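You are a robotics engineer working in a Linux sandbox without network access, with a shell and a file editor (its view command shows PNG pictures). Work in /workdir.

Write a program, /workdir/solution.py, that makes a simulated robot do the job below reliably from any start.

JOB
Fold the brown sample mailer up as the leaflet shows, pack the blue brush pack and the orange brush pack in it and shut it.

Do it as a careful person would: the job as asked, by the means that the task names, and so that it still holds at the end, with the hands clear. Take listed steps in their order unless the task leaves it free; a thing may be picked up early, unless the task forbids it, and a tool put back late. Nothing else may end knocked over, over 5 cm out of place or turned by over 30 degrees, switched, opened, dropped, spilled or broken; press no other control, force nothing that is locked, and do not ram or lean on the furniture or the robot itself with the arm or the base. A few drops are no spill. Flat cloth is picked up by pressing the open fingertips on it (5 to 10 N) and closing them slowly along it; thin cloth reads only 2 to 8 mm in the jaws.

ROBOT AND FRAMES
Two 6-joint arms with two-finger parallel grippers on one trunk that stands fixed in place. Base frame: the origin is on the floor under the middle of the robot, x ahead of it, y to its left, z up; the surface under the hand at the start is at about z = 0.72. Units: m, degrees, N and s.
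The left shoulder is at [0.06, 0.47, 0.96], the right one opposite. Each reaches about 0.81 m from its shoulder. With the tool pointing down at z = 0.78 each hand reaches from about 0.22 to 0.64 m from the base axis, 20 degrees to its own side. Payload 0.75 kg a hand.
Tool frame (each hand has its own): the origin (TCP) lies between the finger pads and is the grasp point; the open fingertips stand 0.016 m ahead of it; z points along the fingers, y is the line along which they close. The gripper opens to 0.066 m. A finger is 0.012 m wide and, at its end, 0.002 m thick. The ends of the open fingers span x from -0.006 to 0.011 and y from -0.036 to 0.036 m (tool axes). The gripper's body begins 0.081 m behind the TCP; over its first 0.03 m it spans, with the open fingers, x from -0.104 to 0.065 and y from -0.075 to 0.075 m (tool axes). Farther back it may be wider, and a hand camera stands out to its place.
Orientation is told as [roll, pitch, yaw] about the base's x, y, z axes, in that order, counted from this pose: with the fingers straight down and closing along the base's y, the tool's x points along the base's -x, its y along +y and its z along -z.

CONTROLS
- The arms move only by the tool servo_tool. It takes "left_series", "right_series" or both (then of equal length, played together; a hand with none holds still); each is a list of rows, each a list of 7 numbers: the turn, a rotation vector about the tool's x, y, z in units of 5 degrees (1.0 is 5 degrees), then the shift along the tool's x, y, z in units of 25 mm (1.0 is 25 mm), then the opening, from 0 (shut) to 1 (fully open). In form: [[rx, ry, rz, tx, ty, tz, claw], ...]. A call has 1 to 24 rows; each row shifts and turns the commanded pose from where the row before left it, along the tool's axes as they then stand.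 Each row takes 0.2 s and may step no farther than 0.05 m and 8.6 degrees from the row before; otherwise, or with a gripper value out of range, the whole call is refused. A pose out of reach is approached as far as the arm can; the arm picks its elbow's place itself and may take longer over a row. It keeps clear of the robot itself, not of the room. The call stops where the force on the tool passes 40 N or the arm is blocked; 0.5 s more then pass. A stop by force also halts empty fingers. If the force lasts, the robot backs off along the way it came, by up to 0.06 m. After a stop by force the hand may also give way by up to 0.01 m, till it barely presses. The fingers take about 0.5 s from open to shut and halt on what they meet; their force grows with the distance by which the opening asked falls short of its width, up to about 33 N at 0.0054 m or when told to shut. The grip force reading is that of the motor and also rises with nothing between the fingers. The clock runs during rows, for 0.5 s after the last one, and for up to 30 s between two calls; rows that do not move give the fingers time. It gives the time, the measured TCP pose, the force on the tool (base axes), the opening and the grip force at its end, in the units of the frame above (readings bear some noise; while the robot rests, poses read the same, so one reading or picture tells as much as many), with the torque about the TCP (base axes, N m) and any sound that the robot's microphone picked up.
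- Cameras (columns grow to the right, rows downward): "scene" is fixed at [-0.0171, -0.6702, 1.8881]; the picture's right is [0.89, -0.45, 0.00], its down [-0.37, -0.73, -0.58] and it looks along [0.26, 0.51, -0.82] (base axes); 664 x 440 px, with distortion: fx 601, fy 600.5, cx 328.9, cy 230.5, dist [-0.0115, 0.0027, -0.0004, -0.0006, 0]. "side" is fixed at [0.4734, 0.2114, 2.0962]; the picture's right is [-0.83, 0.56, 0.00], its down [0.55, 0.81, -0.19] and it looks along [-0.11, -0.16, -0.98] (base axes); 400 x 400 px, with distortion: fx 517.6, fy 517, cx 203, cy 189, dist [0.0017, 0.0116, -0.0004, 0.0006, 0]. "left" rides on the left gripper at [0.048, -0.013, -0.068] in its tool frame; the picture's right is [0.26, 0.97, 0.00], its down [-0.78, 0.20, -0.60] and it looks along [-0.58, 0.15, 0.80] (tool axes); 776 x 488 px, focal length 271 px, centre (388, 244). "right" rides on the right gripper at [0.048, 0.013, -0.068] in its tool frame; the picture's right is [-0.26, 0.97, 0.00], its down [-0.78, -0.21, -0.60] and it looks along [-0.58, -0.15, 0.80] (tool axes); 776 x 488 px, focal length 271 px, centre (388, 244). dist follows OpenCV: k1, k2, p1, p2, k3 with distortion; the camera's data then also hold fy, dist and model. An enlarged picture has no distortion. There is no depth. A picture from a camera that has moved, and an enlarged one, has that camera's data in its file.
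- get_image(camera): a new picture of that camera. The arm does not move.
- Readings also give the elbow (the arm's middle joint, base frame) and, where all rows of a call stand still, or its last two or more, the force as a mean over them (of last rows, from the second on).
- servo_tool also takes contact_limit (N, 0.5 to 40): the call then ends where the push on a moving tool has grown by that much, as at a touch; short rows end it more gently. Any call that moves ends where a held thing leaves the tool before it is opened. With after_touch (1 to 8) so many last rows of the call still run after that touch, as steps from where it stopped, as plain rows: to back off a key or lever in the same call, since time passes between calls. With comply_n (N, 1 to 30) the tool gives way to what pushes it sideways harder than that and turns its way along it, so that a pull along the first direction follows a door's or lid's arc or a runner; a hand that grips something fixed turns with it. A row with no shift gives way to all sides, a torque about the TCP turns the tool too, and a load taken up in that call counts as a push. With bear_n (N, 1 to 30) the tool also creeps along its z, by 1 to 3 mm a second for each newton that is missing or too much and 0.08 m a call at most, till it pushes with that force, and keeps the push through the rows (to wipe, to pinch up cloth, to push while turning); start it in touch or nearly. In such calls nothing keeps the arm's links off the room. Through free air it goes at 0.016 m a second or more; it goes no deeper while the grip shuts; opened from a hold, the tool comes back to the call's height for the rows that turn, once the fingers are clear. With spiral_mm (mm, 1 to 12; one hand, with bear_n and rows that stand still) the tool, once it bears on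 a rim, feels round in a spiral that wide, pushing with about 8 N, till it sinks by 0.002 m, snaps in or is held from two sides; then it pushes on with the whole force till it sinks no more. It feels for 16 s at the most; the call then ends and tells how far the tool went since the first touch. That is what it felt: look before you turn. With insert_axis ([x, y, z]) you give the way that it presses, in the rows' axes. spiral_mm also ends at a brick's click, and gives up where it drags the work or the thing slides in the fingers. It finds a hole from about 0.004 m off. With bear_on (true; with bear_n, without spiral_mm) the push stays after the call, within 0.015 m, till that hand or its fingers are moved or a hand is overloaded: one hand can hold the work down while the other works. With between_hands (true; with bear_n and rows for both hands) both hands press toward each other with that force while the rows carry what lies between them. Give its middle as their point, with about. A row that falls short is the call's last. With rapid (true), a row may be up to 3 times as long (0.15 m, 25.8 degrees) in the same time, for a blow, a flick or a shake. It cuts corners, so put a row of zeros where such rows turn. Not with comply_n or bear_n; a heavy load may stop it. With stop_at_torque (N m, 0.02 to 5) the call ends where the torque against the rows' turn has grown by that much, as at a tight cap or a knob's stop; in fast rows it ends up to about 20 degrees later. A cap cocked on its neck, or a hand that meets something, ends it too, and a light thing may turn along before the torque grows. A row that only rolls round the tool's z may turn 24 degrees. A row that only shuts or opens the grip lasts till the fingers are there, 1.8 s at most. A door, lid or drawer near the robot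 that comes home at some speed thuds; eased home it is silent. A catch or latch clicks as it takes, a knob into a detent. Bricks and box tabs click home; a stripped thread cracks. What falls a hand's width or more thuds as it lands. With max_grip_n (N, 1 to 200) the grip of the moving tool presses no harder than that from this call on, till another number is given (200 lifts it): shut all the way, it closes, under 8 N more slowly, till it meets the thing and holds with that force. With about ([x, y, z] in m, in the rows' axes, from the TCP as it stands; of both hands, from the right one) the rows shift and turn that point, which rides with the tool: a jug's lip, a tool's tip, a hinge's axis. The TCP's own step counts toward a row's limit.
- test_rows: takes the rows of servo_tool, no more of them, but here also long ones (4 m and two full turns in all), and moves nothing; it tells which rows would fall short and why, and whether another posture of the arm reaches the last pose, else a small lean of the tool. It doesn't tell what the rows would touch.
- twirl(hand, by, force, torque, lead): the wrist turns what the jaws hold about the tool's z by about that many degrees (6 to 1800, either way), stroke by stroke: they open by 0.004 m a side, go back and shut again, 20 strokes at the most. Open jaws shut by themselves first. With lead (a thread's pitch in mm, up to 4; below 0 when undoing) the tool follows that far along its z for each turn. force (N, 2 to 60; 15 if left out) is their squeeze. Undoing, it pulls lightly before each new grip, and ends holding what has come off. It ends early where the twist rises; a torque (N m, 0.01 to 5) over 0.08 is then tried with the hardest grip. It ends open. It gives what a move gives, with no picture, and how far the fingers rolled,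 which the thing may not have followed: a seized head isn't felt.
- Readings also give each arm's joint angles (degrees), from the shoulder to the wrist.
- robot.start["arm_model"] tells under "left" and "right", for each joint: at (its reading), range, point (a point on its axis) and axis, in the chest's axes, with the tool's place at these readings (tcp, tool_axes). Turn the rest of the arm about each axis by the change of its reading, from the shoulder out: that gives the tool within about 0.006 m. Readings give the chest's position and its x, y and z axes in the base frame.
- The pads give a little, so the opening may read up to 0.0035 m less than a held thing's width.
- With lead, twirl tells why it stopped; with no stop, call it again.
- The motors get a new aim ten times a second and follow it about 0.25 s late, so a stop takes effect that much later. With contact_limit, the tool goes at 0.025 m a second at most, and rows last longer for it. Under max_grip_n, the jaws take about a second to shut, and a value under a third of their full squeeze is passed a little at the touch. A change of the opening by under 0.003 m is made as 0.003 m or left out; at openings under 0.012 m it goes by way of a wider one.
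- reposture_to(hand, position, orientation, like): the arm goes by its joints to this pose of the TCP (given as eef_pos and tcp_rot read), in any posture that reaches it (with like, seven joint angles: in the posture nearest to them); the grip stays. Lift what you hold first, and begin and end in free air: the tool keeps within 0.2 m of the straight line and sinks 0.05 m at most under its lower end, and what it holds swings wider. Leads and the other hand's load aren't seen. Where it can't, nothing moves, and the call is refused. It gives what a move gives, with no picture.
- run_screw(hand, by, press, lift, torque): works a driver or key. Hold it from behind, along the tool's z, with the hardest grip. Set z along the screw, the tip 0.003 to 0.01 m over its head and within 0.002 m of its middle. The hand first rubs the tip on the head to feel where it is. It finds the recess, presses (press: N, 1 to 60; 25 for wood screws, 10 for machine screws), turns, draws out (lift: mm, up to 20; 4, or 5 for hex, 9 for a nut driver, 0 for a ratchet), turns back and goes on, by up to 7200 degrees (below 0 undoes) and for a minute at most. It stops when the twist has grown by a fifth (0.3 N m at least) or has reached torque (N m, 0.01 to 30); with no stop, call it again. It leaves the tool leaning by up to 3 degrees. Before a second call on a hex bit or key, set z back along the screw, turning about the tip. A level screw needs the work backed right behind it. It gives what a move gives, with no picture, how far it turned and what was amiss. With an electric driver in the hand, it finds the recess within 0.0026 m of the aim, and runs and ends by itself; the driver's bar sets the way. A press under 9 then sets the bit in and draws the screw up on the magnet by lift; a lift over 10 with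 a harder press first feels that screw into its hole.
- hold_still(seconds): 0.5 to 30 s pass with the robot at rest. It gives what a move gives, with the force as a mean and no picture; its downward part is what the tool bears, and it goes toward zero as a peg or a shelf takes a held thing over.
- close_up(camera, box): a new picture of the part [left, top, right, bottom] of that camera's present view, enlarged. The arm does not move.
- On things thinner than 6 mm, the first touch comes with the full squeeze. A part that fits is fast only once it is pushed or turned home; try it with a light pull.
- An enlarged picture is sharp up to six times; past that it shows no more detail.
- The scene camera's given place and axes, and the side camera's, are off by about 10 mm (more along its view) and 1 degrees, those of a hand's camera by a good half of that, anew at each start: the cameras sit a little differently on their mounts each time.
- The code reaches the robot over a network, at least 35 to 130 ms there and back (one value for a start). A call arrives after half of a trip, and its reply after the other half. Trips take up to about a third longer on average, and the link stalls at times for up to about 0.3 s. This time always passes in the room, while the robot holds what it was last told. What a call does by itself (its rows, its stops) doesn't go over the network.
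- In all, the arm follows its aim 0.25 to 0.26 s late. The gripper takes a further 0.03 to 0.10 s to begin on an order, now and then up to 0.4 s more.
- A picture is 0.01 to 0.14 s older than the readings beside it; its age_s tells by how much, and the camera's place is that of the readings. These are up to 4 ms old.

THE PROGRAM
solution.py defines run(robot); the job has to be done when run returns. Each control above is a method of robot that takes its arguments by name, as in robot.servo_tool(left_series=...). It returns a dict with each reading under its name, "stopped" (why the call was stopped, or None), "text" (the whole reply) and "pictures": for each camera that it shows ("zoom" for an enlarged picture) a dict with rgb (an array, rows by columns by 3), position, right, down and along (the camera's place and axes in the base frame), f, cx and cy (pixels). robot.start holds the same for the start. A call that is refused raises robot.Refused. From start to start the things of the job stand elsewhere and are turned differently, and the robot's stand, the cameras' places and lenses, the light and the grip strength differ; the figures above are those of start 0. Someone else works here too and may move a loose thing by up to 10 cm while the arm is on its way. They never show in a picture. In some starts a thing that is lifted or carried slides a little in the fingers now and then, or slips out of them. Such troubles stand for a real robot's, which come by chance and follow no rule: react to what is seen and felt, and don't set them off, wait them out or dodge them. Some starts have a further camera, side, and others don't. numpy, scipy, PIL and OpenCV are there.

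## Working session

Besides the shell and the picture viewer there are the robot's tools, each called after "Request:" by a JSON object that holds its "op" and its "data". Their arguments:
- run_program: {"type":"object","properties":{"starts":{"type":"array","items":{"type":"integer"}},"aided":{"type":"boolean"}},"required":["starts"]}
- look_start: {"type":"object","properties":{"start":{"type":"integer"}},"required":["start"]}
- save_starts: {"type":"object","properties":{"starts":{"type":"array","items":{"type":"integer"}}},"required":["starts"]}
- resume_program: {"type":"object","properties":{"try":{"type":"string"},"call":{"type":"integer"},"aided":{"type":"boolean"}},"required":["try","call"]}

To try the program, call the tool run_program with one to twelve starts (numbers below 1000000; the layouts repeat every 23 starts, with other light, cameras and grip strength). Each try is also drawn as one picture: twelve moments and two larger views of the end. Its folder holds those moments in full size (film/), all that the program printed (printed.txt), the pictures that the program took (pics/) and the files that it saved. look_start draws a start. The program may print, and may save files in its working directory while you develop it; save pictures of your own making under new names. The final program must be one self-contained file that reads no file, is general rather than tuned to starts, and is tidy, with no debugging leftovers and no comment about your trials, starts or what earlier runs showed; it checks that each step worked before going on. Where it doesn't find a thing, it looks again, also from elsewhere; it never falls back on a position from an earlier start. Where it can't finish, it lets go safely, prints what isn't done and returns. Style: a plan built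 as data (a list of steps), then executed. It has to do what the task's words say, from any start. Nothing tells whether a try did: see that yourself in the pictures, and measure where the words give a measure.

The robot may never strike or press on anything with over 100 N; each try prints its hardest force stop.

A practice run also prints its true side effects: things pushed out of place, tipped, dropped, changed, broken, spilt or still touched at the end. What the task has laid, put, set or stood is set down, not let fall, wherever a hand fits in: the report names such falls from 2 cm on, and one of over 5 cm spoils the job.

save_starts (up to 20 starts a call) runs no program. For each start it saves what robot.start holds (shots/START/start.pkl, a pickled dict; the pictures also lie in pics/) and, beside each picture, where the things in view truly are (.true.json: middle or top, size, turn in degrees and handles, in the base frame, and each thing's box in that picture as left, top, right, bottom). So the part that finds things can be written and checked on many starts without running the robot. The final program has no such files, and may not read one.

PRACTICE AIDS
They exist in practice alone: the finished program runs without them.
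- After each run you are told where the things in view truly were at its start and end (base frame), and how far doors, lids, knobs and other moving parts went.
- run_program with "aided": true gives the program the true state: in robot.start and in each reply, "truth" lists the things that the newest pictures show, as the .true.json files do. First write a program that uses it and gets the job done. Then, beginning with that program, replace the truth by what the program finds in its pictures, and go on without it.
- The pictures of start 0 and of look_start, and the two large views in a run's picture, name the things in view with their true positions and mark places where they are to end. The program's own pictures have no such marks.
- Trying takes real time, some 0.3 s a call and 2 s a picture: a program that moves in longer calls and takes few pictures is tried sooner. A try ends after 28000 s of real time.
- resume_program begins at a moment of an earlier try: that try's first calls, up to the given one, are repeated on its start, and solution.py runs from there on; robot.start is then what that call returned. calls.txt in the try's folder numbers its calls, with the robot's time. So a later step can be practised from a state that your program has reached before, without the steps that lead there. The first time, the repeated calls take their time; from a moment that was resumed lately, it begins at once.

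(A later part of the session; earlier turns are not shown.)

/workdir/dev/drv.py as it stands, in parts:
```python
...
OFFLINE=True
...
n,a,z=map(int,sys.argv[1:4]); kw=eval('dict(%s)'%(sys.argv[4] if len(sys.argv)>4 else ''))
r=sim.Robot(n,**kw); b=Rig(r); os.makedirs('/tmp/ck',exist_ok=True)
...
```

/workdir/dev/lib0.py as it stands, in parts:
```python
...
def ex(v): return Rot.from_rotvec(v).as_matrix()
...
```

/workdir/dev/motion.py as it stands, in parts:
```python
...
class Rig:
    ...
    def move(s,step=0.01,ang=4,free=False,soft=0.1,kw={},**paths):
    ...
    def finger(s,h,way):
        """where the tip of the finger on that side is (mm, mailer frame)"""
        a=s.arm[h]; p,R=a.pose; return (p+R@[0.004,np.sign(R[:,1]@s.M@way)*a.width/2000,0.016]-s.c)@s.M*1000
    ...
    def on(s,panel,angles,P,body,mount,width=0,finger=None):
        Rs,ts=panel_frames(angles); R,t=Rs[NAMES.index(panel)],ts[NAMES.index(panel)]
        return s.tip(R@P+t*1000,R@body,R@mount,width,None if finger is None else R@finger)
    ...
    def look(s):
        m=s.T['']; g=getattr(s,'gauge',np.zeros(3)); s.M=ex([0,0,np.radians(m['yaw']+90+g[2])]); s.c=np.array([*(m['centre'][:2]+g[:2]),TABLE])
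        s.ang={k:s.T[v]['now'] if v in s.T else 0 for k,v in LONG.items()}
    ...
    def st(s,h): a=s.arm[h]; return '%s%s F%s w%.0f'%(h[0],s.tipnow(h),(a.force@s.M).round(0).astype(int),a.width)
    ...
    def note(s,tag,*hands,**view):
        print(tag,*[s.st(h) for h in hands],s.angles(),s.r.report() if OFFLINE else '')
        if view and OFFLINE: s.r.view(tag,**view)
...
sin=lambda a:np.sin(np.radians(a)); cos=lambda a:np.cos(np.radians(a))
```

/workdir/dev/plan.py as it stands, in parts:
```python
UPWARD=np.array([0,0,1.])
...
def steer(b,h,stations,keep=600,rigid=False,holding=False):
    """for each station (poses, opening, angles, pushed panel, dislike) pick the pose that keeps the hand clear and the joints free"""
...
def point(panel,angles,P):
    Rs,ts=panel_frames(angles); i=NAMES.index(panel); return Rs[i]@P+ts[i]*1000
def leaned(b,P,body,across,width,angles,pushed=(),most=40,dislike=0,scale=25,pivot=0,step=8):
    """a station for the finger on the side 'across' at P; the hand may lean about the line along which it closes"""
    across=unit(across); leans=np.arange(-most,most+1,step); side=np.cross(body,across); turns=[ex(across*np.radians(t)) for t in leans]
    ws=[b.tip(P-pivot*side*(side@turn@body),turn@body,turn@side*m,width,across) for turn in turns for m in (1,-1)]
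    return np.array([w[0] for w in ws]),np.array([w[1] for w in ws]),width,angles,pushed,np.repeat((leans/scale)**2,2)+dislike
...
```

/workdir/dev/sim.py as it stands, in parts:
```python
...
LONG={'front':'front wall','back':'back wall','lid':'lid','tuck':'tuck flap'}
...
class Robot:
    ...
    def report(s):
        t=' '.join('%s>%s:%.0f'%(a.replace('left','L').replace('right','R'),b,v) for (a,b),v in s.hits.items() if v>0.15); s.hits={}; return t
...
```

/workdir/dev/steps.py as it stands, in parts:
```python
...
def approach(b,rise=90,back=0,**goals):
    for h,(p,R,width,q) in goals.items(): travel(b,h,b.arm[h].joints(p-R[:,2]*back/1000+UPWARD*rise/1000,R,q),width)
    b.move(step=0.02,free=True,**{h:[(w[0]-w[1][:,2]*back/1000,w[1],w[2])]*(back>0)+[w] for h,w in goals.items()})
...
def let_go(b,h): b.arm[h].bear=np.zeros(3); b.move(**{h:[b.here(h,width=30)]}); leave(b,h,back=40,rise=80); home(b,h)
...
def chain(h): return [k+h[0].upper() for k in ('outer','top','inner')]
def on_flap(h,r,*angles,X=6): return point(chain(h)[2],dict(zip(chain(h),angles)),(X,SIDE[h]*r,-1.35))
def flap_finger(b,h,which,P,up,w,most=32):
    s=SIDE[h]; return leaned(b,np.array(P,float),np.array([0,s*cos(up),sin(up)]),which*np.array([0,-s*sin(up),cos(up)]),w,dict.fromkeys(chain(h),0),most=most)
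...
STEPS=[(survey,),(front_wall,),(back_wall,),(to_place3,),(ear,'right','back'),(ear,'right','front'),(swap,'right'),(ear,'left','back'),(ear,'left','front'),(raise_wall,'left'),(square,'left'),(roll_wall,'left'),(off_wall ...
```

```bash
cd /workdir/dev && cat lib0.py kin.py motion.py
```

```text
import numpy as np, json, pickle, cv2
from scipy.spatial.transform import Rotation as Rot
from PIL import Image
np.set_printoptions(precision=4,suppress=True,linewidth=160)
R0=np.diag([-1.,1.,-1.])
def rpy2R(r): return Rot.from_euler('xyz',r,degrees=True).as_matrix()@R0
def R2rpy(R): return Rot.from_matrix(R@R0).as_euler('xyz',degrees=True)
def rv(R): return Rot.from_matrix(R).as_rotvec()
def ex(v): return Rot.from_rotvec(v).as_matrix()
def unit(v): v=np.asarray(v,float); return v/np.linalg.norm(v)
def odd(r):
    for l in r['text'].split('\n'):
        if not l.startswith(('left_','right_','clock','chest','left joints allow','right joints allow')) and 'of its own' not in l: print('  !',l)
class Bot:
    def __init__(s,robot):
        s.r=robot; s.last=robot.start; s.cmd={}; s.claw={}
        for h in ('left','right'):
            s.cmd[h]=s.pose(h); s.claw[h]=min(1,s.last[h+'_grip_width']/0.066)
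    def pose(s,h): return np.array(s.last[h+'_eef_pos']),rpy2R(s.last[h+'_tcp_rot'])
    def rows(s,h,wps,step=0.03,ang=7):
        p,R=s.cmd[h]; c=s.claw[h]; out=[]
        for w in wps:
            p1=p if w[0] is None else np.array(w[0],float); R1=R if w[1] is None else w[1]; c1=c if len(w)<3 or w[2] is None else w[2]
            d=rv(R.T@R1); n=int(max(1,np.ceil(np.linalg.norm(p1-p)/step),np.ceil(np.degrees(np.linalg.norm(d))/ang)))
            dp=(p1-p)/n
            for i in range(n):
                out.append(list(np.degrees(d/n)/5)+list(R.T@dp/0.025)+[c1]); R=R@ex(d/n); p=p+dp
            c=c1
        s.cmd[h]=(p,R); s.claw[h]=c
        return out
    def go(s,left=None,right=None,step=0.03,ang=7,**kw):
        ser={h:s.rows(h,w,step,ang) for h,w in (('left',left),('right',right)) if w}
        n=max(len(v) for v in ser.values())
        for h,v in ser.items(): v+= [[0]*6+[v[-1][6]]]*(n-len(v))
        for i in range(0,n,24):
            s.last=s.r.servo_tool(**{h+'_series':[[float(x) for x in r] for r in v[i:i+24]] for h,v in ser.items()},**kw)
            odd(s.last)
            if 'out of reach' in s.last['text']: raise RuntimeError('short')
            if s.last['stopped']: break
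        return s.last
    def err(s,h):
        p,R=s.pose(h); pc,Rc=s.cmd[h]
        return 'err mm %s deg %s F %s'%(np.round((p-pc)*1000,1),np.round(np.degrees(rv(R@Rc.T)),1),s.last[h+'_wrist_force'])
def proj(pic,P):
    d=np.asarray(P)-pic['position']; z=d@pic['along']
    return np.stack([pic['cx']+pic['f']*(d@pic['right'])/z,pic['cy']+pic['f']*(d@pic['down'])/z],-1)
def zoom_at(robot,cam,P,half):
    pic=robot.start['pictures'][cam]; u=proj(pic,P); h,w=pic['rgb'].shape[:2]
    r=half*pic['f']/((P-pic['position'])@pic['along']); ry=r*h/w
    cx=np.clip(u[0],r,w-r); cy=np.clip(u[1],ry,h-ry)
    return robot.close_up(camera=cam,box=[int(cx-r),int(cy-ry),int(cx+r),int(cy+ry)])
def frame(z,y):
    z=unit(z); y=unit(y-z*(np.dot(y,z))); return np.stack([np.cross(y,z),y,z],1)
UP,FORE,HAND=np.hypot(.3,.06),.3,.1997
BEND=np.degrees(np.arctan2(.06,.3))
def ik(h,p,R,flip=False):
    """joint angles (6) as read, for the wrist-down posture; None if out of reach"""
    sg=1 if h=='left' else -1
    w=np.asarray(p)-HAND*R[:,2]-[.06,.47*sg,.96]
    az=np.arctan2(w[1],w[0]); r=np.hypot(w[0],w[1]); d=np.hypot(r,w[2])
    c=(d*d-UP*UP-FORE*FORE)/(2*UP*FORE)
    if abs(c)>1: return None
    e=np.arccos(c); a=np.arctan2(r,w[2])-np.arctan2(FORE*np.sin(e),UP+FORE*np.cos(e))
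    F=ex([0,0,az])@ex([0,a+e,0])   # z along the forearm
    Q=F.T@R
    q6=np.arccos(np.clip(Q[2,2],-1,1)); q5=np.arctan2(Q[1,2],Q[0,2]); q7=np.arctan2(Q[2,1],-Q[2,0])
    if flip: q5,q6,q7=q5-np.sign(q5)*np.pi,-q6,q7-np.sign(q7)*np.pi
    return np.array([-sg*np.degrees(az),np.degrees(a)-BEND,np.degrees(e)+BEND,-sg*np.degrees(q5),np.degrees(q6),-np.degrees(q7)*sg])
def fk(h,q,full=False):
    sg=1 if h=='left' else -1; a=np.radians(q); p=np.array([.06,.47*sg,.96]); R=np.eye(3); J=[]
    for ax,ang,off in (((0,0,-sg),a[0],(0,0,0)),((0,1,0),a[1],(.06,0,.3)),((0,1,0),a[2],(0,0,.3)),((0,0,-sg),a[3],(0,0,0)),((0,1,0),a[4],(0,0,HAND)),((0,0,-sg),a[5],(0,0,0))):
        J.append((p,R@ax)); R=R@ex(np.array(ax)*ang); p=p+R@off
    return (p,R,J) if full else (p,R)
def gravity(h,q):
    """torque of gravity about each joint"""
    p,R,J=fk(h,q,True); sh,el,wr=J[1][0],J[2][0],J[4][0]
    mass=[(0.79,sh+(el-sh)*0.68,1),(0.32,el+(wr-el)*0.35,2),(0.41,el+(wr-el)*0.84,3),(0.115,wr+R[:,2]*0.047,4),(0.6,p+R@[-0.012,0,-0.095],5)]
    return np.array([sum(m*np.cross(c-o,[0,0,-9.81])@ax for m,c,k in mass if k>=j) for j,(o,ax) in enumerate(J)])
import re
SAG=np.array([0,0.2,0.13,0.3,0.3,0]); PLAY=np.array([0.19,0.45,0.1,0.22,0.27,0.22]); PLAY_LOAD=np.array([0,0.1,0.1,0,0,0])
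KP=np.array([2.7,4.8,4.5,1.5,2.8,0.5])
MOUNT={'left':(np.array([0.0475,-0.0126,-0.0687]),ex([-0.5440,-0.4179,1.2643])),'right':(np.array([0.0475,0.0126,-0.0674]),ex([-0.4483,-0.5819,1.7593]))}
LOW,HIGH=np.array([-170,-100,25,-171,-101,-171]),np.array([170,67,170,170,123,171])
HANDS=('left','right'); SIDE={'left':1,'right':-1}; OTHER={'left':'right','right':'left'}; TABLE=0.72
OFFLINE=False
class Short(Exception): pass
def load(h,q,F):
    p,R,J=fk(h,q,True); p=p+R[:,2]*0.016
    return np.array([np.cross(ax,p-o)@F for o,ax in J])
def attitude(body,mount):
    z=-unit(body); x=-unit(mount-z*np.dot(mount,z)); return np.stack([x,np.cross(z,x),z],1)
class Arm:
    def __init__(s,h): s.h=h; s.cal=np.zeros(12); s.side=np.zeros(6); s.offset=np.array([0,0.15,-0.1,0,0,0]); s.bear=np.zeros(3); s.shots=[]; s.cast=None
    def read(s,r):
        h=s.h; s.rp,s.rR=np.array(r[h+'_eef_pos']),rpy2R(r[h+'_tcp_rot']); told=np.delete(r[h+'_joint angles'],2); s.q=ik(h,s.rp,s.rR,told[4]<0)
        if abs(told[4])<6 or s.q is None or abs(s.q-told).max()>3: s.q=told
        s.width=r[h+'_grip_width']*1000; s.force=np.array(r[h+'_wrist_force']); s.torque=np.array(r[h+'_wrist_torque']); s.grip=r[h+'_gripper_force']
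    @property
    def pose(s): return fk(s.h,s.q+s.cal[:6])
    def camera(s,q=None):
        p,R=fk(s.h,(s.q if q is None else q)+s.cal[:6]); return R@ex(s.cal[6:9])@MOUNT[s.h][1],p+R@(MOUNT[s.h][0]+s.cal[9:12])
    def joints(s,p,R,near):
        """the joint angles for a pose that lie nearest to others"""
        Q=[q-s.cal[:6] for q in (ik(s.h,p,R,flip) for flip in (False,True)) if q is not None]
        if not Q: raise Short('%s out of reach'%s.h)
        q=min(Q,key=lambda q:np.abs(q-near).sum())
        if (q<LOW).any() or (q>HIGH).any(): raise Short('%s joint limit %s'%(s.h,q.round()))
        return q
    def between(s,start,end,u):
        """joint angles on the straight way between two poses; a nearly straight wrist turns evenly instead"""
        (p,R,_,q),(p1,R1,_,q1)=start,end; even=q+(q1-q)*u; p=p+(p1-p)*u
        if q[4]*q1[4]>0 and min(abs(q[4]),abs(q1[4]))>15 and abs(q1-q)[3]<60: return s.joints(p,R@ex(rv(R.T@R1)*u),even)
        for _ in range(2):
            at,_,J=fk(s.h,even+s.cal[:6],True); even[:3]+=np.degrees(np.linalg.lstsq(np.array([np.cross(ax,at-o) for o,ax in J[:3]]).T,p-at,rcond=0.05)[0])
        return even
    def order(s,q):
        g=gravity(s.h,q); return q-SAG*g-s.offset+(PLAY+PLAY_LOAD*abs(g))*s.side+load(s.h,q,s.bear)/KP
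class Rig:
    def __init__(s,robot):
        s.r=robot; s.arm={h:Arm(h) for h in HANDS}; s.T={}; s.n=0; s.take(robot.start)
        for a in s.arm.values(): a.claw=min(66,a.width); a.goal=a.pose; a.qg=a.q.copy(); a.cmd=(a.rp,a.rR); a.qc=a.q.copy()
    def take(s,r):
        s.last=r
        for a in s.arm.values(): a.read(r)
        s.upd(r); odd(r)
    def swing(s,h,q,depth=0):
        """go straight to these joint angles"""
        a=s.arm[h]; a.side=np.clip(a.side+(q-a.q)/0.5,-1,1); a.bear=np.zeros(3)
        try: s.aim(h,a.order(q))
        except s.r.Refused as why:
            print('   refused',why)
            if depth>1: raise Short(str(why))
            s.swing(h,(a.q+q)/2,depth+1); s.swing(h,q,depth+1)
        a.goal=fk(h,q+a.cal[:6]); a.qg=q
    def aim(s,h,q):
        a=s.arm[h]; p,R=fk(h,q); s.take(s.r.reposture_to(hand=h,position=p.tolist(),orientation=R2rpy(R).tolist(),like=[*q[:2],0,*q[2:]])); a.cmd=p,R; a.qc=q
    def send(s,orders,rest=2,resume=True,**kw):
        """orders: hand -> list of (joint order, opening), all of one length"""
        hands=list(orders); steps=list(zip(*orders.values())); steps+=steps[-1:]*rest; slipped=False
        while steps:
            ser={h:[] for h in hands}; owner=[]; cmd={h:s.arm[h].cmd for h in hands}
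            for i,step in enumerate(steps):
                ends={h:fk(h,q) for h,(q,_) in zip(hands,step)}
                n=int(1+max(max(np.linalg.norm(p-cmd[h][0])/0.046,np.linalg.norm(rv(cmd[h][1].T@R))/0.143) for h,(p,R) in ends.items()))
                if len(owner)+n>24: break
                for h,(q,c) in zip(hands,step):
                    (p,R),(p1,R1)=cmd[h],ends[h]; turn=rv(R.T@R1)/n
                    for k in range(n):
                        ser[h].append(np.round([*np.degrees(turn)/5,*R.T@(p1-p)/n/0.025,np.clip(c/66,0,1)],7).tolist()); R=R@ex(turn)
                cmd=ends; owner+=[i]*n
            before={h:(a.rp,a.rR) for h,a in s.arm.items() if h not in hands}
            s.take(s.r.servo_tool(**{h+'_series':v for h,v in ser.items()},**kw)); why=s.last['stopped']; done=owner[-1]
            if why:
                row=re.search(r'row (\d+)',why); done=owner[min(int(row[1]),len(owner))-1] if row else done
            for h,(q,c) in zip(hands,steps[done]): a=s.arm[h]; a.cmd=cmd[h]; a.claw=c; a.qc=q
            if why and 'held thing left' in why:
                slipped=True; steps=steps[done:]*resume
                for h,pose in before.items(): a=s.arm[h]; a.cmd=pose; s.send({h:[(a.qc,a.claw)]},rest=0)
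                for h in hands: s.aim(h,s.arm[h].qc)
            elif why or 'out of reach' in s.last['text']: raise Short(why)
            else: steps=steps[done+1:]
        return slipped
    def move(s,step=0.01,ang=4,free=False,soft=0.1,kw={},**paths):
        tracks={h:[] for h in paths}; at={h:(*s.arm[h].goal,s.arm[h].claw,s.arm[h].qg) for h in paths}
        for i in range(max(map(len,paths.values()))):
            to={h:w[min(i,len(w)-1)] for h,w in paths.items()}; to={h:(*w[:3],s.arm[h].joints(*w[:2],w[3] if len(w)>3 else at[h][3])) for h,w in to.items()}
            n=int(1+max(max(np.linalg.norm(p1-p)/step,np.degrees(np.linalg.norm(rv(R.T@R1)))/ang,abs(c1-c)/2000/step,abs(q1-q).max()/10) for (p,R,c,q),(p1,R1,c1,q1) in zip(at.values(),to.values())))
            for h in paths:
                tracks[h]+=[(s.arm[h].between(at[h],to[h],u),at[h][2]+(to[h][2]-at[h][2])*u) for u in np.arange(1,n+1)/n]
            at=to
        orders={h:[] for h in paths}
        for h in paths:
            a=s.arm[h]; was=a.qg if a.bear.any() else a.q; a.goal=at[h][:2]; a.qg=at[h][3]
            for q,c in tracks[h]:
                a.side=np.clip(a.side+(q-was)/soft,-1,1); was=q; orders[h].append((a.order(q),c))
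        s.send(orders,**kw)
        if free:
            for h in paths: a=s.arm[h]; a.offset+=0.3*np.clip(a.q-a.qg,-0.4,0.4)*(abs(a.side)>0.99)
    def here(s,h,shift=(0,0,0),back=0,width=None):
        a=s.arm[h]; p,R=a.goal; return p+(s.M@shift-R[:,2]*back)/1000,R,a.claw if width is None else width
    def settle(s,*hands,tol=0.001,tries=4):
        for _ in range(tries):
            todo={h:[s.here(h)] for h in hands if np.linalg.norm(s.arm[h].pose[0]-s.arm[h].goal[0])>tol}
            if not todo: break
            s.move(free=True,**todo)
    def press(s,tries=5,**forces):
        """lean on what the fingertips meet, with about this force (base axes)"""
        for _ in range(tries):
            orders={}; was={h:s.arm[h].pose[0] for h in forces}
            for h,F in forces.items():
                a=s.arm[h]; a.bear=np.array(F,float); a.side=np.clip(load(h,a.q,a.bear)/0.4,-1,1); orders[h]=[(a.order(a.q),a.claw)]
            s.send(orders)
            for h in list(forces):
                a=s.arm[h]; a.goal=a.pose; a.qg=a.q.copy()
                if (a.pose[0]-was[h])@unit(forces[h])<0.0006: del forces[h]
            if not forces: break
    def ease(s,h,bear,width,rows=6,share=0.5,**kw):
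        """gently take the weight off fingertips that stand on something"""
        a=s.arm[h]; a.goal=a.pose; a.qg=a.q.copy(); a.bear=np.array(bear,float); a.side=share*np.clip(load(h,a.q,UPWARD*5)/0.4,-1,1); dq=a.order(a.q)-a.qc
        s.send({h:[(a.qc+dq*k/rows,width) for k in range(1,rows+1)]},**kw)
    def finger(s,h,way):
        """where the tip of the finger on that side is (mm, mailer frame)"""
        a=s.arm[h]; p,R=a.pose; return (p+R@[0.004,np.sign(R[:,1]@s.M@way)*a.width/2000,0.016]-s.c)@s.M*1000
    def jaws(s,h,width,force=200): a=s.arm[h]; s.send({h:[(a.qc,width)]},max_grip_n=force)
    def wait(s,t): s.take(s.r.hold_still(seconds=t))
    def tip(s,P,body,mount,width=0,finger=None):
        R=s.M@attitude(body,np.array(mount,float)); side=0 if finger is None else np.sign(R[:,1]@s.M@finger)
        return s.c+(s.M@P-R@[4,side*width/2,16])/1000,R,width
    def on(s,panel,angles,P,body,mount,width=0,finger=None):
        Rs,ts=panel_frames(angles); R,t=Rs[NAMES.index(panel)],ts[NAMES.index(panel)]
        return s.tip(R@P+t*1000,R@body,R@mount,width,None if finger is None else R@finger)
    # ---- development aids
    def upd(s,r):
        for t in r.get('truth') or []: s.T[t['name'].replace('brown sample mailer','').strip()]=t
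    def look(s):
        m=s.T['']; g=getattr(s,'gauge',np.zeros(3)); s.M=ex([0,0,np.radians(m['yaw']+90+g[2])]); s.c=np.array([*(m['centre'][:2]+g[:2]),TABLE])
        s.ang={k:s.T[v]['now'] if v in s.T else 0 for k,v in LONG.items()}
    def keep(s,view,cam):
        s.n+=1; pickle.dump(dict(call=s.r.n,cam=cam,f=view.f,centre=view.centre,R=view.R,p=view.p,T=dict(s.T),tag=s.tag,wanted=getattr(s,'wanted',()),gauge=getattr(s,'gauge',None),arms={h:dict(q=a.q,cal=a.cal,width=a.width,cast=a.cast) for h,a in s.arm.items()},pose=pose_of(s) if hasattr(s,'c') else None,ang=dict(s.ang)),open('k%03d.pkl'%s.r.n,'wb'))
    def compare(s):
        m=s.T['']; s.gauge=np.r_[(s.c-m['centre'])[:2],(np.degrees(rv(s.M)[2])-m['yaw']-90+180)%360-180]; print('   vs truth',((s.c-m['centre'])[:2]*1000).round(1),round((np.degrees(rv(s.M)[2])-m['yaw']-90+180)%360-180,1),*[(a.cal*np.repeat([1,1,57.3,1000],3)).round(1) for a in s.arm.values()])
    def tipnow(s,h):
        a=s.arm[h]; p,R=a.pose; return ((p+R@np.array([0.004,0,0.016])-s.c)@s.M*1000).round(0).astype(int)
    def st(s,h): a=s.arm[h]; return '%s%s F%s w%.0f'%(h[0],s.tipnow(h),(a.force@s.M).round(0).astype(int),a.width)
    def angles(s):
        m=s.T['']; A={k:s.T[v]['now'] for k,v in LONG.items() if v in s.T}; old=getattr(s,'told',{}); ch={k:v for k,v in A.items() if abs(v-old.get(k,0))>0.9}; s.told={**old,**ch}
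        return ' '.join('%s=%.0f'%kv for kv in ch.items())+' |m %s %.0f t%d'%(((np.array(m['centre'])+getattr(s,'gauge',np.zeros(3))*[1,1,0]-s.c)@s.M*1000).round().astype(int)[:2],(m['yaw']+90-np.degrees(rv(s.M)[2])+180)%360-180,m['tilt'])
    def note(s,tag,*hands,**view):
        print(tag,*[s.st(h) for h in hands],s.angles(),s.r.report() if OFFLINE else '')
        if view and OFFLINE: s.r.view(tag,**view)
    def shot(s,tag,cam='scene',half=0.2,at=(0,0,60)):
        if OFFLINE: return
        if cam in('scene','side'):
            s.r.start['pictures']=s.r.start.get('pictures') or {}
            if cam not in s.r.start['pictures']: s.r.start['pictures'][cam]=s.r.get_image(camera=cam)['pictures'][cam]
            r=zoom_at(s.r,cam,s.c+s.M@at/1000,half)
        else: r=s.r.get_image(camera=cam)
        s.upd(r); pic=r['pictures'].get('zoom') or r['pictures'][cam]; s.n+=1
        Image.fromarray(pic['rgb']).save('v%02d_%s_%s.png'%(s.n,tag,cam))
        pickle.dump(dict(pic={k:v for k,v in pic.items() if k!='rgb'},T=s.T,cam=cam,q={h:a.q for h,a in s.arm.items()},cal={h:a.cal for h,a in s.arm.items()},w={h:a.width for h,a in s.arm.items()},c=s.c,M=s.M),open('v%02d_%s_%s.pkl'%(s.n,tag,cam),'wb'))
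LONG={'front':'front wall','back':'back wall','lid':'lid','tuck':'tuck flap'}
for n,s in (('L','left'),('R','right')):
    for k,v in dict(fear='front ear',bear='back ear',wing='lid wing',outer='outer wall',top='wall top',inner='inner wall').items(): LONG[k+n]=s+' '+v
sin=lambda a:np.sin(np.radians(a)); cos=lambda a:np.cos(np.radians(a))
```

```bash
cd /workdir/dev && cat plan.py track.py; sed -n 30,70p model.py
```

```text
UPWARD=np.array([0,0,1.])
from scipy.ndimage import distance_transform_edt
from scipy.spatial import cKDTree
import os
OUTSIDE=np.array([distance_transform_edt(m==0) for m in MASKS],np.float32)
def edges(*spans,step=14):
    G=np.stack(np.meshgrid(*[np.linspace(a,b,max(2,int((b-a)/step)+1)) for a,b in spans],indexing='ij'),-1); k=np.zeros(G.shape[:3],int)
    k[[0,-1]]+=1; k[:,[0,-1]]+=1; k[:,:,[0,-1]]+=1; return G[k>=2]
def hand_points(h,width=0):
    y=-13*SIDE[h]; P=[edges((-30,30),(-76,76),(-100,-70)),edges((-104,-30),(-24,24),(-135,-81)),edges((30,66),(y-14,y+14),(-95,-72)),edges((-30,30),(-40,40),(-280,-130),step=30)]
    for t in np.arange(78,21,-8):
        x0,x1,y=[np.interp(t,[0,20,56,66],v) for v in ((-1,-9,-24,-28),(9,16,30,34),(2,10.6,26,26))]; P.insert(0,[(x,s*(y+width/2),16-t) for x in (x0,4,x1) for s in (1,-1)])
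    return np.vstack(P)
def clearance(P,angles,pushed=(),nearest=24,spare=5):
    """how far sets of points (mm, mailer frame) keep from the raised panels, and how deep they reach through the pushed one"""
    Rs,ts=panel_frames(angles); d=P[...,2].copy(); through=np.zeros(len(P))
    for n,R,t,out in zip(NAMES,Rs,ts*1000,OUTSIDE):
        if R[2,2]>0.99 and t[2]<8 and n not in pushed: continue
        q=(P-t)@R; u=q[...,:2]+[130,240]; c=np.clip(u,0,[419,479]); beside=out[c[...,0].astype(int),c[...,1].astype(int)]+np.abs(u-c).sum(-1)
        if n in pushed: through=np.maximum(through,np.where((beside<2)&(q[...,2]<12),q[...,2]+2,0).max(1))
        else:
            d=np.minimum(d,np.hypot(beside,q[...,2])+np.where(np.arange(P.shape[1])<nearest,spare,0))
            depth=np.where(beside<1,q[...,2],0)[:,nearest:]; through=np.maximum(through,np.minimum(depth.max(1),-depth.min(1)))
    return d.min(-1),np.maximum(through,0)
def ikv(h,p,R,flip):
    sg=SIDE[h]; w=p-HAND*R[:,:,2]-[.06,.47*sg,.96]
    az=np.arctan2(w[:,1],w[:,0]); r=np.hypot(w[:,0],w[:,1]); c=(r*r+w[:,2]**2-UP*UP-FORE*FORE)/(2*UP*FORE); e=np.arccos(np.clip(c,-1,1)); a=np.arctan2(r,w[:,2])-np.arctan2(FORE*np.sin(e),UP+FORE*np.cos(e))
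    Q=Rot.from_euler('ZY',np.stack([az,a+e],1)).as_matrix().transpose(0,2,1)@R
    q6=np.arccos(np.clip(Q[:,2,2],-1,1)); q5=np.arctan2(Q[:,1,2],Q[:,0,2]); q7=np.arctan2(Q[:,2,1],-Q[:,2,0])
    if flip: q5,q6,q7=q5-np.sign(q5)*np.pi,-q6,q7-np.sign(q7)*np.pi
    return np.degrees(np.stack([-sg*az,a,e,-sg*q5,q6,-q7*sg],1))+[0,-BEND,BEND,0,0,0]
def room(b,h,p,R):
    """joint angles for poses, in both postures of the wrist, and how many degrees they have to spare"""
    q=np.vstack([ikv(h,p,R,flip) for flip in (False,True)])-b.arm[h].cal[:6]; p,R=fkv(h,q)[:2]; B=p[:,None]+BODY@R.transpose(0,2,1)
    return q,np.minimum.reduce([(q-LOW).min(1),(HIGH-q).min(1),600*np.maximum(B[...,0]-0.179,B[...,2]-0.855).min(1)])
def room_near(b,h,p,R,near):
    """the same, in whichever posture lies nearer to given joint angles"""
    q,spare=room(b,h,p,R); own=np.arange(len(q)); other=np.roll(own,len(p)); k=np.where(np.abs(q-near).sum(1)<np.abs(q[other]-near).sum(1),own,other)
    return q[k],spare[k]
def tilted(t,az): return ex(np.radians(t)*np.array([-sin(az),cos(az),0]))
ATTITUDES=np.array([tilted(t,az)@attitude(UPWARD,np.array([cos(r),sin(r),0])) for t in range(0,66,8) for az in np.linspace(0,360,int(30*sin(t))+1,endpoint=False) for r in range(0,360,20)])
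def steer(b,h,stations,keep=600,rigid=False,holding=False):
    """for each station (poses, opening, angles, pushed panel, dislike) pick the pose that keeps the hand clear and the joints free"""
    p,R=b.arm[OTHER[h]].goal; other=cKDTree(((p-b.c)*1000+hand_points(OTHER[h],b.arm[OTHER[h]].claw)@R.T)@b.M); trail=[]
    for p,R,width,angles,pushed,dislike in stations:
        q,spare=room(b,h,p,R)
        if len(trail) in (0,len(stations)-1) and not holding: spare=np.minimum(spare,room_near(b,h,p+UPWARD*0.07-R[:,:,2]*0.035,R,q)[1])
        q,spare,i=q[spare>0],spare[spare>0],np.nonzero(spare>0)[0]%len(p)
        if not len(i): raise Short('no way for the %s hand'%h)
        each,k=np.unique(i,return_inverse=True); P=((p[each,None]-b.c)*1000+hand_points(h,width)@R[each].transpose(0,2,1))@b.M; gap,through=clearance(P,{**b.ang,**angles},pushed)
        apart=other.query(P[:,::3],distance_upper_bound=60)[0].min(1)
        cost=(np.maximum(14-gap,0)/3)**2+(through/2)**2+(np.maximum(14-P[:,24:,2].min(1),0)/1.2)**2+(np.maximum(30-apart,0)/4)**2
        cost=cost[k]+(np.maximum(12-spare,0)/4)**2+(dislike+np.zeros(len(p)))[i]
        if trail:
            links=total[:,None]+(((last[:,None]-q[None]).astype(np.float32)/20)**2).sum(-1)+1e3*(faced.reshape(-1,9)@R[i].reshape(-1,9).T<1+2*cos(50))+1e4*rigid*(trail[-1][0][:,None]!=i)
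            came=links.argmin(0); cost=cost+links.min(0)
        else: came=i*0; cost=cost+(((b.arm[h].qg-q)/(3 if holding else 150))**2).sum(-1)
        best=np.argsort(cost)[:keep]; total,last,faced=cost[best],q[best],R[i[best]]; trail.append((i[best],came[best],last,gap[k][best]))
    j=0; way=[]; gaps=[]
    for (i,came,q,gap),st in zip(trail[::-1],stations[::-1]): way.insert(0,(st[0][i[j]],st[1][i[j]],st[2],q[j])); gaps.insert(0,int(gap[j])); j=came[j]
    b.cost=total[0]
    if not getattr(b,'quiet',0): print('   steer %.0f'%total[0],gaps,*['(%.0f,%.0f,%.0f)'%(np.degrees(np.arccos(-R[2,2])),np.degrees(np.arctan2(-R[1,2],-R[0,2])),np.degrees(np.arctan2(-R[1,0],-R[0,0]))) for R in [b.M.T@w[1] for w in way[::3]]])
    if os.environ.get('Q'): print(np.array([w[3] for w in way]).round().astype(int))
    return way
def poke(b,P,angles,pushed,dislike=0):
    """a station for the shut fingertips at P, in any attitude"""
    R=b.M@ATTITUDES; return b.c+(b.M@P-R@[4,0,16])/1000,R,0,angles,pushed,dislike
def point(panel,angles,P):
    Rs,ts=panel_frames(angles); i=NAMES.index(panel); return Rs[i]@P+ts[i]*1000
def leaned(b,P,body,across,width,angles,pushed=(),most=40,dislike=0,scale=25,pivot=0,step=8):
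    """a station for the finger on the side 'across' at P; the hand may lean about the line along which it closes"""
    across=unit(across); leans=np.arange(-most,most+1,step); side=np.cross(body,across); turns=[ex(across*np.radians(t)) for t in leans]
    ws=[b.tip(P-pivot*side*(side@turn@body),turn@body,turn@side*m,width,across) for turn in turns for m in (1,-1)]
    return np.array([w[0] for w in ws]),np.array([w[1] for w in ws]),width,angles,pushed,np.repeat((leans/scale)**2,2)+dislike
def carried(b,station,route):
    """the stations that one becomes as the mailer follows a route"""
    p,R=station[:2]
    return [(c+(p-b.c)@b.M@M.T,M@b.M.T@R,0,dict.fromkeys(HINGES,0),(),0) for M,c in map(turned,route)]
def visible_edges(view,pose,angles):
    """the cut edges that this view shows against other parts of the mailer"""
    Rs,ts=panel_frames(angles); M,c=turned(pose); W=board_points(pose,angles,S_PANEL,S_POINT)
    return view.free(W)&(S_HINGE<0)&~hidden((W-c)@M,(view.p-c)@M,Rs,ts,S_PANEL,0.004)
def unpack(x): return x[:3]*[0.001,0.001,np.pi/180],dict(zip(HINGES,x[3:]))
def state_of(b): return np.r_[pose_of(b)*[1000,1000,180/np.pi],[b.ang[n] for n in HINGES]]
def blind_view(b,h,pic,R,p,q):
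    view=View(pic,R,p); a=b.arm[h]; grow=max(1,round(4*view.f/271))
    for P in arm_parts(a,q)[:4]+arm_parts(b.arm[OTHER[h]]): view.fill(view.blind,P,grow)
    return view
def best_view(b,h,wanted,known,used):
    """the joint angles from which a picture tells most about the mailer's place and the wanted hinges, and what is known then"""
    a=b.arm[h]; x=state_of(b); pose,angles=unpack(x); points=lambda x:board_points(*unpack(x),S_PANEL,S_POINT); W=points(x)
    moves=np.stack([points(x+d)-W for d in np.eye(len(x))*0.1],1)/0.1; ahead=board_points(pose,angles,S_PANEL,S_POINT+S_DIR*0.001)
    targets=[b.c+UPWARD*0.03]+[W[S_PANEL==NAMES.index(n)].mean(0) for n in wanted]
    Q=viewpoints(b,h,targets,(0.16,0.2,0.25,0.3),400); Q=Q[(gaps(b,h,Q,66)>28)&np.all([np.abs(Q-q).max(1)>18 for q in [np.full(6,999)]+used],axis=0)][:140]; care=np.array([1,1,2]+[0.3*(n in wanted) for n in HINGES])**2; options=[]
    small=dict(rgb=np.zeros((163,259,3),np.uint8),f=271/3,cx=388/3,cy=244/3)
    for q in Q:
        view=blind_view(b,h,small,*a.camera(q),q); uv=view.pixels(W); along=view.pixels(ahead)-uv; size=np.linalg.norm(along,axis=1)[:,None]+1e-9; normal=along[:,::-1]*[1,-1]/size
        mask=silhouette(view,pose,angles); outer=np.minimum(view.at(mask,uv+2.5*normal),view.at(mask,uv-2.5*normal))<0.3
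        weight=visible_edges(view,pose,angles)*np.where(outer,1,0.3)*np.sqrt(np.minimum(size[:,0]/0.4,1))
        turns=np.stack([np.cross(d,W-view.p)*0.003 for d in np.eye(3)]+[W*0+d*0.0007 for d in np.eye(3)],1)
        J=((view.pixels(W[:,None]+0.1*np.concatenate([moves,turns],1))-uv[:,None])*normal[:,None]).sum(-1)*10*weight[:,None]
        info=J.T@J+block_diag(known,np.eye(6)); spread=np.linalg.inv(info)[:-6,:-6]
        options.append((np.sqrt(care@np.diag(spread))+0.0012*np.abs((q-a.qg)*[2,2,2,1,1,1]).max(),q,spread))
    if not options: raise Short('the %s camera finds no viewpoint'%h)
    _,q,spread=min(options,key=lambda o:o[0])
    return q,np.linalg.inv(spread)
def look(b,h,*wanted,views=2):
    b.look()
    if OFFLINE and not globals().get('VIEWS'): return
    known=np.diag([1/10,1/10,1/5]+[1/20 if n in wanted else 1/4 for n in HINGES])**2
    used=[]
    for _ in range(views):
        q,known=best_view(b,h,wanted,known,used); used.append(q); travel(b,h,q,66); b.wanted=wanted
        if OFFLINE: print('   view',q.round(),np.sqrt(np.diag(np.linalg.inv(known)))[[0,1,2]+[3+HINGES.index(n) for n in wanted]].round(1))
        else: snap(b,h)
    b.look()
    return np.array([Rs[n] for n in NAMES]),np.array([ts[n] for n in NAMES])
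def _samples(step=5.):
    S=[]; masks=np.zeros((len(NAMES),420,480),np.uint8)
    for i,n in enumerate(NAMES):
        poly=np.array(PANELS[n][3],float)
        cv2.fillPoly(masks[i],[np.round((poly[:,::-1]+[240,130])*16).astype(np.int32)],1,shift=4)
        sgn=np.sign(np.sum(poly[:,0]*np.roll(poly[:,1],-1)-poly[:,1]*np.roll(poly[:,0],-1)))
        loops=[(poly,sgn)]
        if n=='floor': loops+=[(np.array([(-10.9,s*87.7-2.1),(10.9,s*87.7-2.1),(10.9,s*87.7+2.1),(-10.9,s*87.7+2.1)]),-1) for s in (1,-1)]
        for pl,sg in loops:
            for a,b in zip(pl,np.roll(pl,-1,0)):
                L=np.linalg.norm(b-a); d=(b-a)/L; k=max(1,int(round(L/step)))
                for u in (np.arange(k)+.5)/k:
                    p=a+u*(b-a); hinge=-1
                    for j,m in enumerate(NAMES):
                        par,h,ax,o=PANELS[m]
                        if par and (m==n or par==n) and abs(d@ax)>.999 and abs((p-h)@[ax[1],ax[0]])<.2 and sg==sgn and pl is poly:
                            along=np.array(o)@ax
                            if along.min()<p@ax<along.max(): hinge=j
                    S.append((i,*p,*d,sg*d[1],-sg*d[0],hinge))
    S=np.array(S); z=np.zeros((len(S),1))
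    return S[:,0].astype(int),np.hstack([S[:,1:3]/1000,z]),np.hstack([S[:,3:5],z]),np.hstack([S[:,5:7],z]),S[:,7].astype(int),masks
S_PANEL,S_POINT,S_DIR,S_OUT,S_HINGE,MASKS=_samples()
def hidden(P,eye,Rs,ts,own,slack=0.002):
    """which points are hidden from the eye by a panel"""
    out=np.zeros(len(P),bool); far=np.linalg.norm(P-eye,axis=1)
    for i in range(len(NAMES)):
        e=(eye-ts[i])@Rs[i]; q=(P-ts[i])@Rs[i]
        with np.errstate(all='ignore'): u=e[2]/(e[2]-q[:,2])
        ok=(u>0)&((1-u)*far>slack)&(own!=i)
        h=np.round((e+np.where(ok,u,0)[:,None]*(q-e))[:,:2]*1000+[130,240]).astype(int)
        ok&=(h>=0).all(1)&(h<[420,480]).all(1)
        out[ok]|=MASKS[i,h[ok,0],h[ok,1]]>0
    return out
def brownness(rgb):
    g=cv2.GaussianBlur(rgb.astype(np.float32),(0,0),0.7)
    return g
```

```bash
cd /workdir/dev && grep -n "def regrip" -B14 -A8 steps_old2.py | cut -c1-260; cat go.py drv.py; sed -n 1,52p look.py | grep -n "def " 
```

```text
"""go.py start|rundir from to [shot-from] [extra files]: build solution.py for a remote test"""
import sys,base64,pickle,glob
w,a,z=sys.argv[1],int(sys.argv[2]),int(sys.argv[3]); shot=int(sys.argv[4]) if len(sys.argv)>4 else a; st=''; start=w
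if a:
    d=glob.glob(f'/workdir/runs/{w}*')[0]; f=glob.glob(f'{d}/**/st{a}.pkl',recursive=True)[0]; raw=open(f,'rb').read(); st=base64.b64encode(raw).decode(); start=d.split('start')[-1]; print('resume',d,'call',pickle.loads(raw)[0])
src=''.join(open(f'/workdir/dev/{f}.py').read()+'\n' for f in ['lib0','kin','model','motion','plan','see','look','track','steps']+sys.argv[5:]+['rem'])
open('/workdir/solution.py','w').write(src+f'STATE={st!r}; FROM={a}; TO={z}; SHOT={shot}; START={int("".join(c for c in start if c.isdigit()))}\n')
import sys,os,traceback
import sim
for _f in ('lib0','kin','model','motion','plan','see','look','track','steps'): exec(compile(open(f'/workdir/dev/{_f}.py').read(),_f,'exec'))
OFFLINE=True
if os.environ.get('X'): exec(compile(open('/workdir/dev/'+os.environ['X']+'.py').read(),'x','exec'))
n,a,z=map(int,sys.argv[1:4]); kw=eval('dict(%s)'%(sys.argv[4] if len(sys.argv)>4 else ''))
r=sim.Robot(n,**kw); b=Rig(r); os.makedirs('/tmp/ck',exist_ok=True)
if a:
    st,d=pickle.load(open(f'/tmp/ck/{n}_{a}.pkl','rb')); r.restore(st); b.__dict__.update(d)
try:
    for i in range(a,min(z,len(STEPS))):
        print('==',i,STEPS[i][0].__name__,*STEPS[i][1:],'t=%.0f calls=%d'%(r.d.time,r.calls)); STEPS[i][0](b,*STEPS[i][1:])
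        pickle.dump((r.state(),{k:v for k,v in b.__dict__.items() if k!='r'}),open(f'/tmp/ck/{n}_{i+1}.pkl','wb'))
except Exception: print(traceback.format_exc(limit=-4)); b.note('fail',*HANDS,az=200)
if r.frames: r.frames=r.frames[-16:]; r.sheet()
1:def fkv(h,Q):
6:def arm_points(b,h,Q,width):
10:def gaps(b,h,Q,width):
17:def travel(b,h,q,width=None,want=22):
20:    def raised(q):
33:def viewpoints(b,h,targets,distances,count=500):
38:def gather(b,h,count):
47:def scene_view(b):
```

```bash
cd /workdir/dev && cat > x6.py <<'E'
def fine(b,tag,h):
    n=h[0].upper(); print('   ',tag,b.st(h),*['%s=%.1f'%(k,b.T[LONG[k]]['now']) for k in ('front','back','fear'+n,'bear'+n,'outer'+n,'top'+n,'inner'+n)],'g%.0f'%b.arm[h].grip,b.r.report() if OFFLINE else '')
def roll_wall(b,h):
    s=SIDE[h]; X=4; n=h[0].upper(); finger=lambda *v:flap_finger(b,h,*v); on=lambda *v:on_flap(h,*v,X=X); angles={**dict.fromkeys(chain(h),0),'fear'+n:0,'bear'+n:0,'back':b.ang['back']}
    def jaws(low,lean,width):
        return leaned(b,np.array([X,s*(94.6-min(0,lean)*0.2),low]),np.array([0,s*sin(lean),cos(lean)]),np.array([0,s*cos(lean),-sin(lean)]),width,angles,most=36,step=4,pivot=20)
    def pinch(T,d,low):
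        top=min(90,0.8*T); y,z=(on(163+d,90,top,T-top)-[0,s*94.6,low])[1:]; return jaws(low,np.degrees(np.arctan2(z,-s*y)),np.hypot(y,z))
    again=[finger(-1,(X,s*252,31),36,32),finger(1,(X,s*205,58),36,32)]+[finger(1,on(r,*A),up,w) for r,A,up,w in ((192,(48,3,2),32,36),(192,(70,6,4),27,42),(192,(88,12,8),22,46))]
    roll=[pinch(*w) for w in ((45,30,52),(68,31,50),(90,32,44),(105,34,41),(120,37,37),(135,41,31),(148,46,26))]+[jaws(21,-6,w) for w in (28,20,14,8)]
    way=steer(b,h,again+roll)
    approach(b,rise=70,back=10,**{h:way[0]}); b.note('before',h)
    for i,k in ((1,10),(10,13),(13,16)):
        b.move(step=0.008,kw={'max_grip_n':200},**{h:way[i:k]}); fine(b,'roll%d'%k,h)
    b.jaws(h,0); fine(b,'hard',h)
def wring(b,h):
    s=SIDE[h]; a=b.arm[h]; p,R=a.goal; out=b.M[:,1]*s; y=R[:,1]*np.sign(R[:,1]@out); pivot=p+(y*4-R[:,2]*14)/1000
    def at(t):
        turn=ex(b.M[:,0]*s*np.radians(t)); return pivot+turn@(p-pivot-y*(30*sin(max(t-6,0)))/2000),turn@R,0
    b.jaws(h,0,22)
    for t in (10,18,26,12,0): b.move(step=0.004,ang=3,**{h:[at(t)]}); fine(b,'wring%d'%t,h)
def wipe_ear(b,g):
    s=SIDE[g]; n=g[0].upper(); let_go(b,g); b.look(); fine(b,'free',OTHER[g])
    at=lambda back,ear,w,up=0:leaned(b,point('bear'+n,{'back':back,'bear'+n:ear},(80+up,s*122,0))+[0,s*w/2,0],UPWARD,np.array([0,s,0.]),w,{'fear'+n:0,'bear'+n:0},most=40,step=4)
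    way=steer(b,g,[at(b.ang['back'],84,26,30),at(b.ang['back'],84,26),at(b.ang['back'],88,2),at(96,88,2)],rigid=True)
    approach(b,rise=50,**{g:way[0]}); b.move(**{g:way[1:3]}); b.jaws(g,0); b.note('ear pinched',g); b.arm[g].bear=np.array([0,0,-6.])
    b.move(step=0.003,**{g:[way[3][:2]+(0,)]}); b.note('wiped',g); fine(b,'wiped',OTHER[g])
def dither(b,h):
    for w in (12,16,0,20): b.jaws(h,w); fine(b,'jaws%d'%w,h)
STEPS[10:]=[(roll_wall,'left'),(wring,'left'),(wipe_ear,'right'),(wring,'left'),(dither,'left'),(off_wall,'left')]
E
ls /tmp/ck | tr '\n' ' ' | head -c 600; echo; X=x6 timeout 550 python3 drv.py 12 10 16 "mu_f=0.9,mu_c=0.7,mu_t=0.8" 2>&1 | cut -c1-200 | tail -50
```

```text
0_1.pkl 0_2.pkl 0_3.pkl 0_4.pkl 0_5.pkl 0_6.pkl 0_7.pkl 10_1.pkl 10_2.pkl 10_3.pkl 10_4.pkl 10_5.pkl 10_6.pkl 10_7.pkl 11_1.pkl 11_10.pkl 11_11.pkl 11_2.pkl 11_3.pkl 11_4.pkl 11_5.pkl 11_6.pkl 11_7.pkl 11_8.pkl 11_9.pkl 12_1.pkl 12_10.pkl 12_11.pkl 12_12.pkl 12_13.pkl 12_14.pkl 12_15.pkl 12_2.pkl 12_3.pkl 12_4.pkl 12_5.pkl 12_6.pkl 12_7.pkl 12_8.pkl 12_9.pkl 13_1.pkl 13_2.pkl 13_3.pkl 13_4.pkl 13_5.pkl 13_6.pkl 13_7.pkl 14_1.pkl 14_2.pkl 14_3.pkl 14_4.pkl 14_5.pkl 14_6.pkl 14_7.pkl 15_1.pkl 15_2.pkl 15_3.pkl 15_4.pkl 15_5.pkl 15_6.pkl 15_7.pkl 16_1.pkl 16_2.pkl 16_3.pkl 16_4.pkl 16_5.pkl 16_6.
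== 10 roll_wall left t=290 calls=139
   steer 16 [29, 30, 38, 45, 36, 27, 20, 25, 25, 25, 24, 18, 17, 17, 17, 17] (54,100,-174) (63,99,-173) (44,113,-169) (24,147,-175) (17,-160,178) (17,-160,178)
   travel left 3 2 [61. 20.]
before l[  4 243  44] F[0 0 0] w32  |m [0 0] 0 t0 R.tipp>front:23 R.tipm>front:24
    roll10 l[12 74 43] F[0 1 2] w42 front=87.5 back=81.8 fearL=89.7 bearL=90.3 outerL=90.4 topL=74.9 innerL=47.5 g0 R.tipp>front:24 R.tipm>front:24 L.tipp>innerL:3 L.tipm>outerL:6
    roll13 l[12 82 22] F[1 1 3] w28 front=87.6 back=81.9 fearL=89.8 bearL=89.9 outerL=90.5 topL=86.7 innerL=73.5 g1 R.tipp>front:24 R.tipm>front:24 L.tipm>outerL:5 L.tipp>innerL:2
    roll16 l[11 91 22] F[ 1 -1  0] w10 front=87.6 back=82.1 fearL=89.8 bearL=90.1 outerL=90.6 topL=69.1 innerL=111.7 g13 R.tipp>front:23 R.tipm>front:23 L.tipm>outerL:16 L.tipp>innerL:13
    hard l[12 91 22] F[2 0 1] w10 front=87.6 back=82.4 fearL=89.7 bearL=90.1 outerL=90.8 topL=69.3 innerL=111.6 g22 R.tipp>front:24 R.tipm>front:22 L.tipm>outerL:24 L.tipp>innerL:23
== 11 wring left t=311 calls=148
  ! click
    wring10 l[11 94 22] F[1 1 1] w17 front=88.3 back=83.9 fearL=90.0 bearL=90.1 outerL=90.8 topL=84.0 innerL=97.1 g11 R.tipp>front:26 R.tipm>front:24 L.tipm>outerL:12 L.tipp>innerL:12 L.finm>outerL:13
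    wring18 l[12 96 23] F[1 1 3] w23 front=88.3 back=84.2 fearL=90.0 bearL=90.1 outerL=90.9 topL=94.2 innerL=86.8 g11 R.tipp>front:24 R.tipm>front:24 L.finm>outerL:14 L.tipp>innerL:15
    wring26 l[13 98 25] F[0 3 8] w29 front=87.9 back=84.4 fearL=90.0 bearL=90.1 outerL=91.0 topL=93.7 innerL=87.4 g11 R.tipp>front:23 R.tipm>front:24 L.finm>outerL:16 L.tipp>innerL:17
    wring12 l[12 94 24] F[0 0 5] w18 front=87.8 back=84.9 fearL=90.0 bearL=90.1 outerL=90.8 topL=81.1 innerL=99.9 g11 R.tipp>front:24 R.tipm>front:23 L.finm>outerL:17 L.tipp>innerL:12
    wring0 l[11 91 23] F[0 1 2] w10 front=87.6 back=85.2 fearL=89.9 bearL=90.0 outerL=90.7 topL=79.8 innerL=101.3 g11 R.tipp>front:24 R.tipm>front:23 L.finm>outerL:11 L.tipp>innerL:10 L.tipm>outerL:11
== 12 wipe_ear right t=321 calls=154
    free l[12 90 23] F[0 1 2] w10 front=87.6 back=85.3 fearL=89.9 bearL=90.0 outerL=90.7 topL=79.8 innerL=101.3 g11 L.tipm>outerL:11 L.tipp>innerL:11
   steer 17 [17, 15, 15, 18] (24,-180,-180) (24,-180,-180)
   travel right 3 2 [266.  23.]
ear pinched r[ 21 -91  33] F[ 0 -2  0] w3 back=85 fearL=90 bearL=90 outerL=91 topL=80 innerL=101 bearR=90 |m [-1  0] -0 t0 L.tipm>outerL:11 L.tipp>innerL:13 R.tipp>bearR:24 R.tipm>bearR:24
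wiped r[ 19 -90  30] F[-6 -9 25] w3 back=87 topL=81 innerL=100 |m [-1  0] -0 t0 R.tipp>bearR:28 R.tipm>bearR:22 L.tipm>outerL:12 L.tipp>innerL:11 R.finp>fearR:11
    wiped l[12 90 22] F[-1  1  1] w10 front=87.7 back=87.2 fearL=89.9 bearL=89.9 outerL=90.6 topL=81.1 innerL=100.0 g11 
== 13 wring left t=338 calls=164
    wring10 l[12 93 23] F[-1  1  3] w17 front=88.1 back=87.2 fearL=90.0 bearL=90.0 outerL=90.8 topL=93.9 innerL=87.3 g11 R.finp>fearR:18 R.tipp>bearR:26 R.tipm>bearR:22 L.tipm>outerL:12 L.tipp>innerL:
    wring18 l[12 96 23] F[-2  3  4] w23 front=88.3 back=87.3 fearL=90.0 bearL=90.0 outerL=91.0 topL=95.0 innerL=86.0 g11 R.finp>fearR:17 R.tipp>bearR:27 R.tipm>bearR:22 L.finm>outerL:15 L.tipp>innerL:
    wring26 l[12 97 25] F[-2  3  8] w29 front=88.2 back=87.3 fearL=90.0 bearL=90.1 outerL=91.0 topL=94.0 innerL=87.0 g11 R.finp>fearR:16 R.tipp>bearR:27 R.tipm>bearR:21 L.finm>outerL:16 L.tipp>innerL:
    wring12 l[12 94 24] F[-1  1  6] w18 front=88.3 back=87.2 fearL=89.9 bearL=90.0 outerL=90.8 topL=82.5 innerL=98.5 g11 R.finp>fearR:16 R.tipp>bearR:24 R.tipm>bearR:22 L.finm>outerL:17 L.tipp>innerL:
    wring0 l[12 91 22] F[0 1 1] w10 front=88.6 back=87.1 fearL=89.7 bearL=89.9 outerL=90.7 topL=80.7 innerL=100.4 g11 R.finp>fearR:16 R.tipp>bearR:26 R.tipm>bearR:23 L.finm>outerL:12 L.tipp>innerL:10 
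== 14 dither left t=348 calls=170
    jaws12 l[11 91 22] F[0 0 0] w12 front=88.7 back=87.1 fearL=89.2 bearL=89.2 outerL=89.9 topL=90.5 innerL=90.2 g0 R.finp>fearR:17 R.tipp>bearR:25 R.tipm>bearR:22 L.tipm>outerL:18 L.tipp>innerL:18
    jaws16 l[11 91 22] F[0 0 0] w16 front=88.7 back=87.1 fearL=89.2 bearL=89.2 outerL=89.9 topL=90.5 innerL=90.2 g0 R.finp>fearR:12 R.tipp>bearR:23 R.tipm>bearR:22
    jaws0 l[12 90 23] F[ 1 -1  2] w10 front=88.8 back=87.2 fearL=89.9 bearL=89.9 outerL=90.8 topL=89.7 innerL=91.7 g22 R.finp>fearR:20 R.tipp>bearR:23 R.tipm>bearR:21 L.tipm>outerL:24 L.tipp>innerL:23
    jaws20 l[12 90 23] F[0 0 0] w20 front=88.9 back=87.1 fearL=89.2 bearL=89.2 outerL=89.9 topL=90.5 innerL=90.2 g0 R.finp>fearR:18 R.tipp>bearR:23 R.tipm>bearR:22 L.tipm>outerL:17 L.tipp>innerL:18
== 15 off_wall left t=354 calls=174
side done l[ -4  86 118] F[0 0 0] w26 front=89 topL=90 innerL=90 |m [1 0] 1 t0 R.finp>fearR:12 R.tipp>bearR:25 R.tipm>bearR:22
```

```bash
cd /workdir/dev && python3 go.py 046_start12 9 16 9 x6
```

```text
resume /workdir/runs/046_start12 call 230
```

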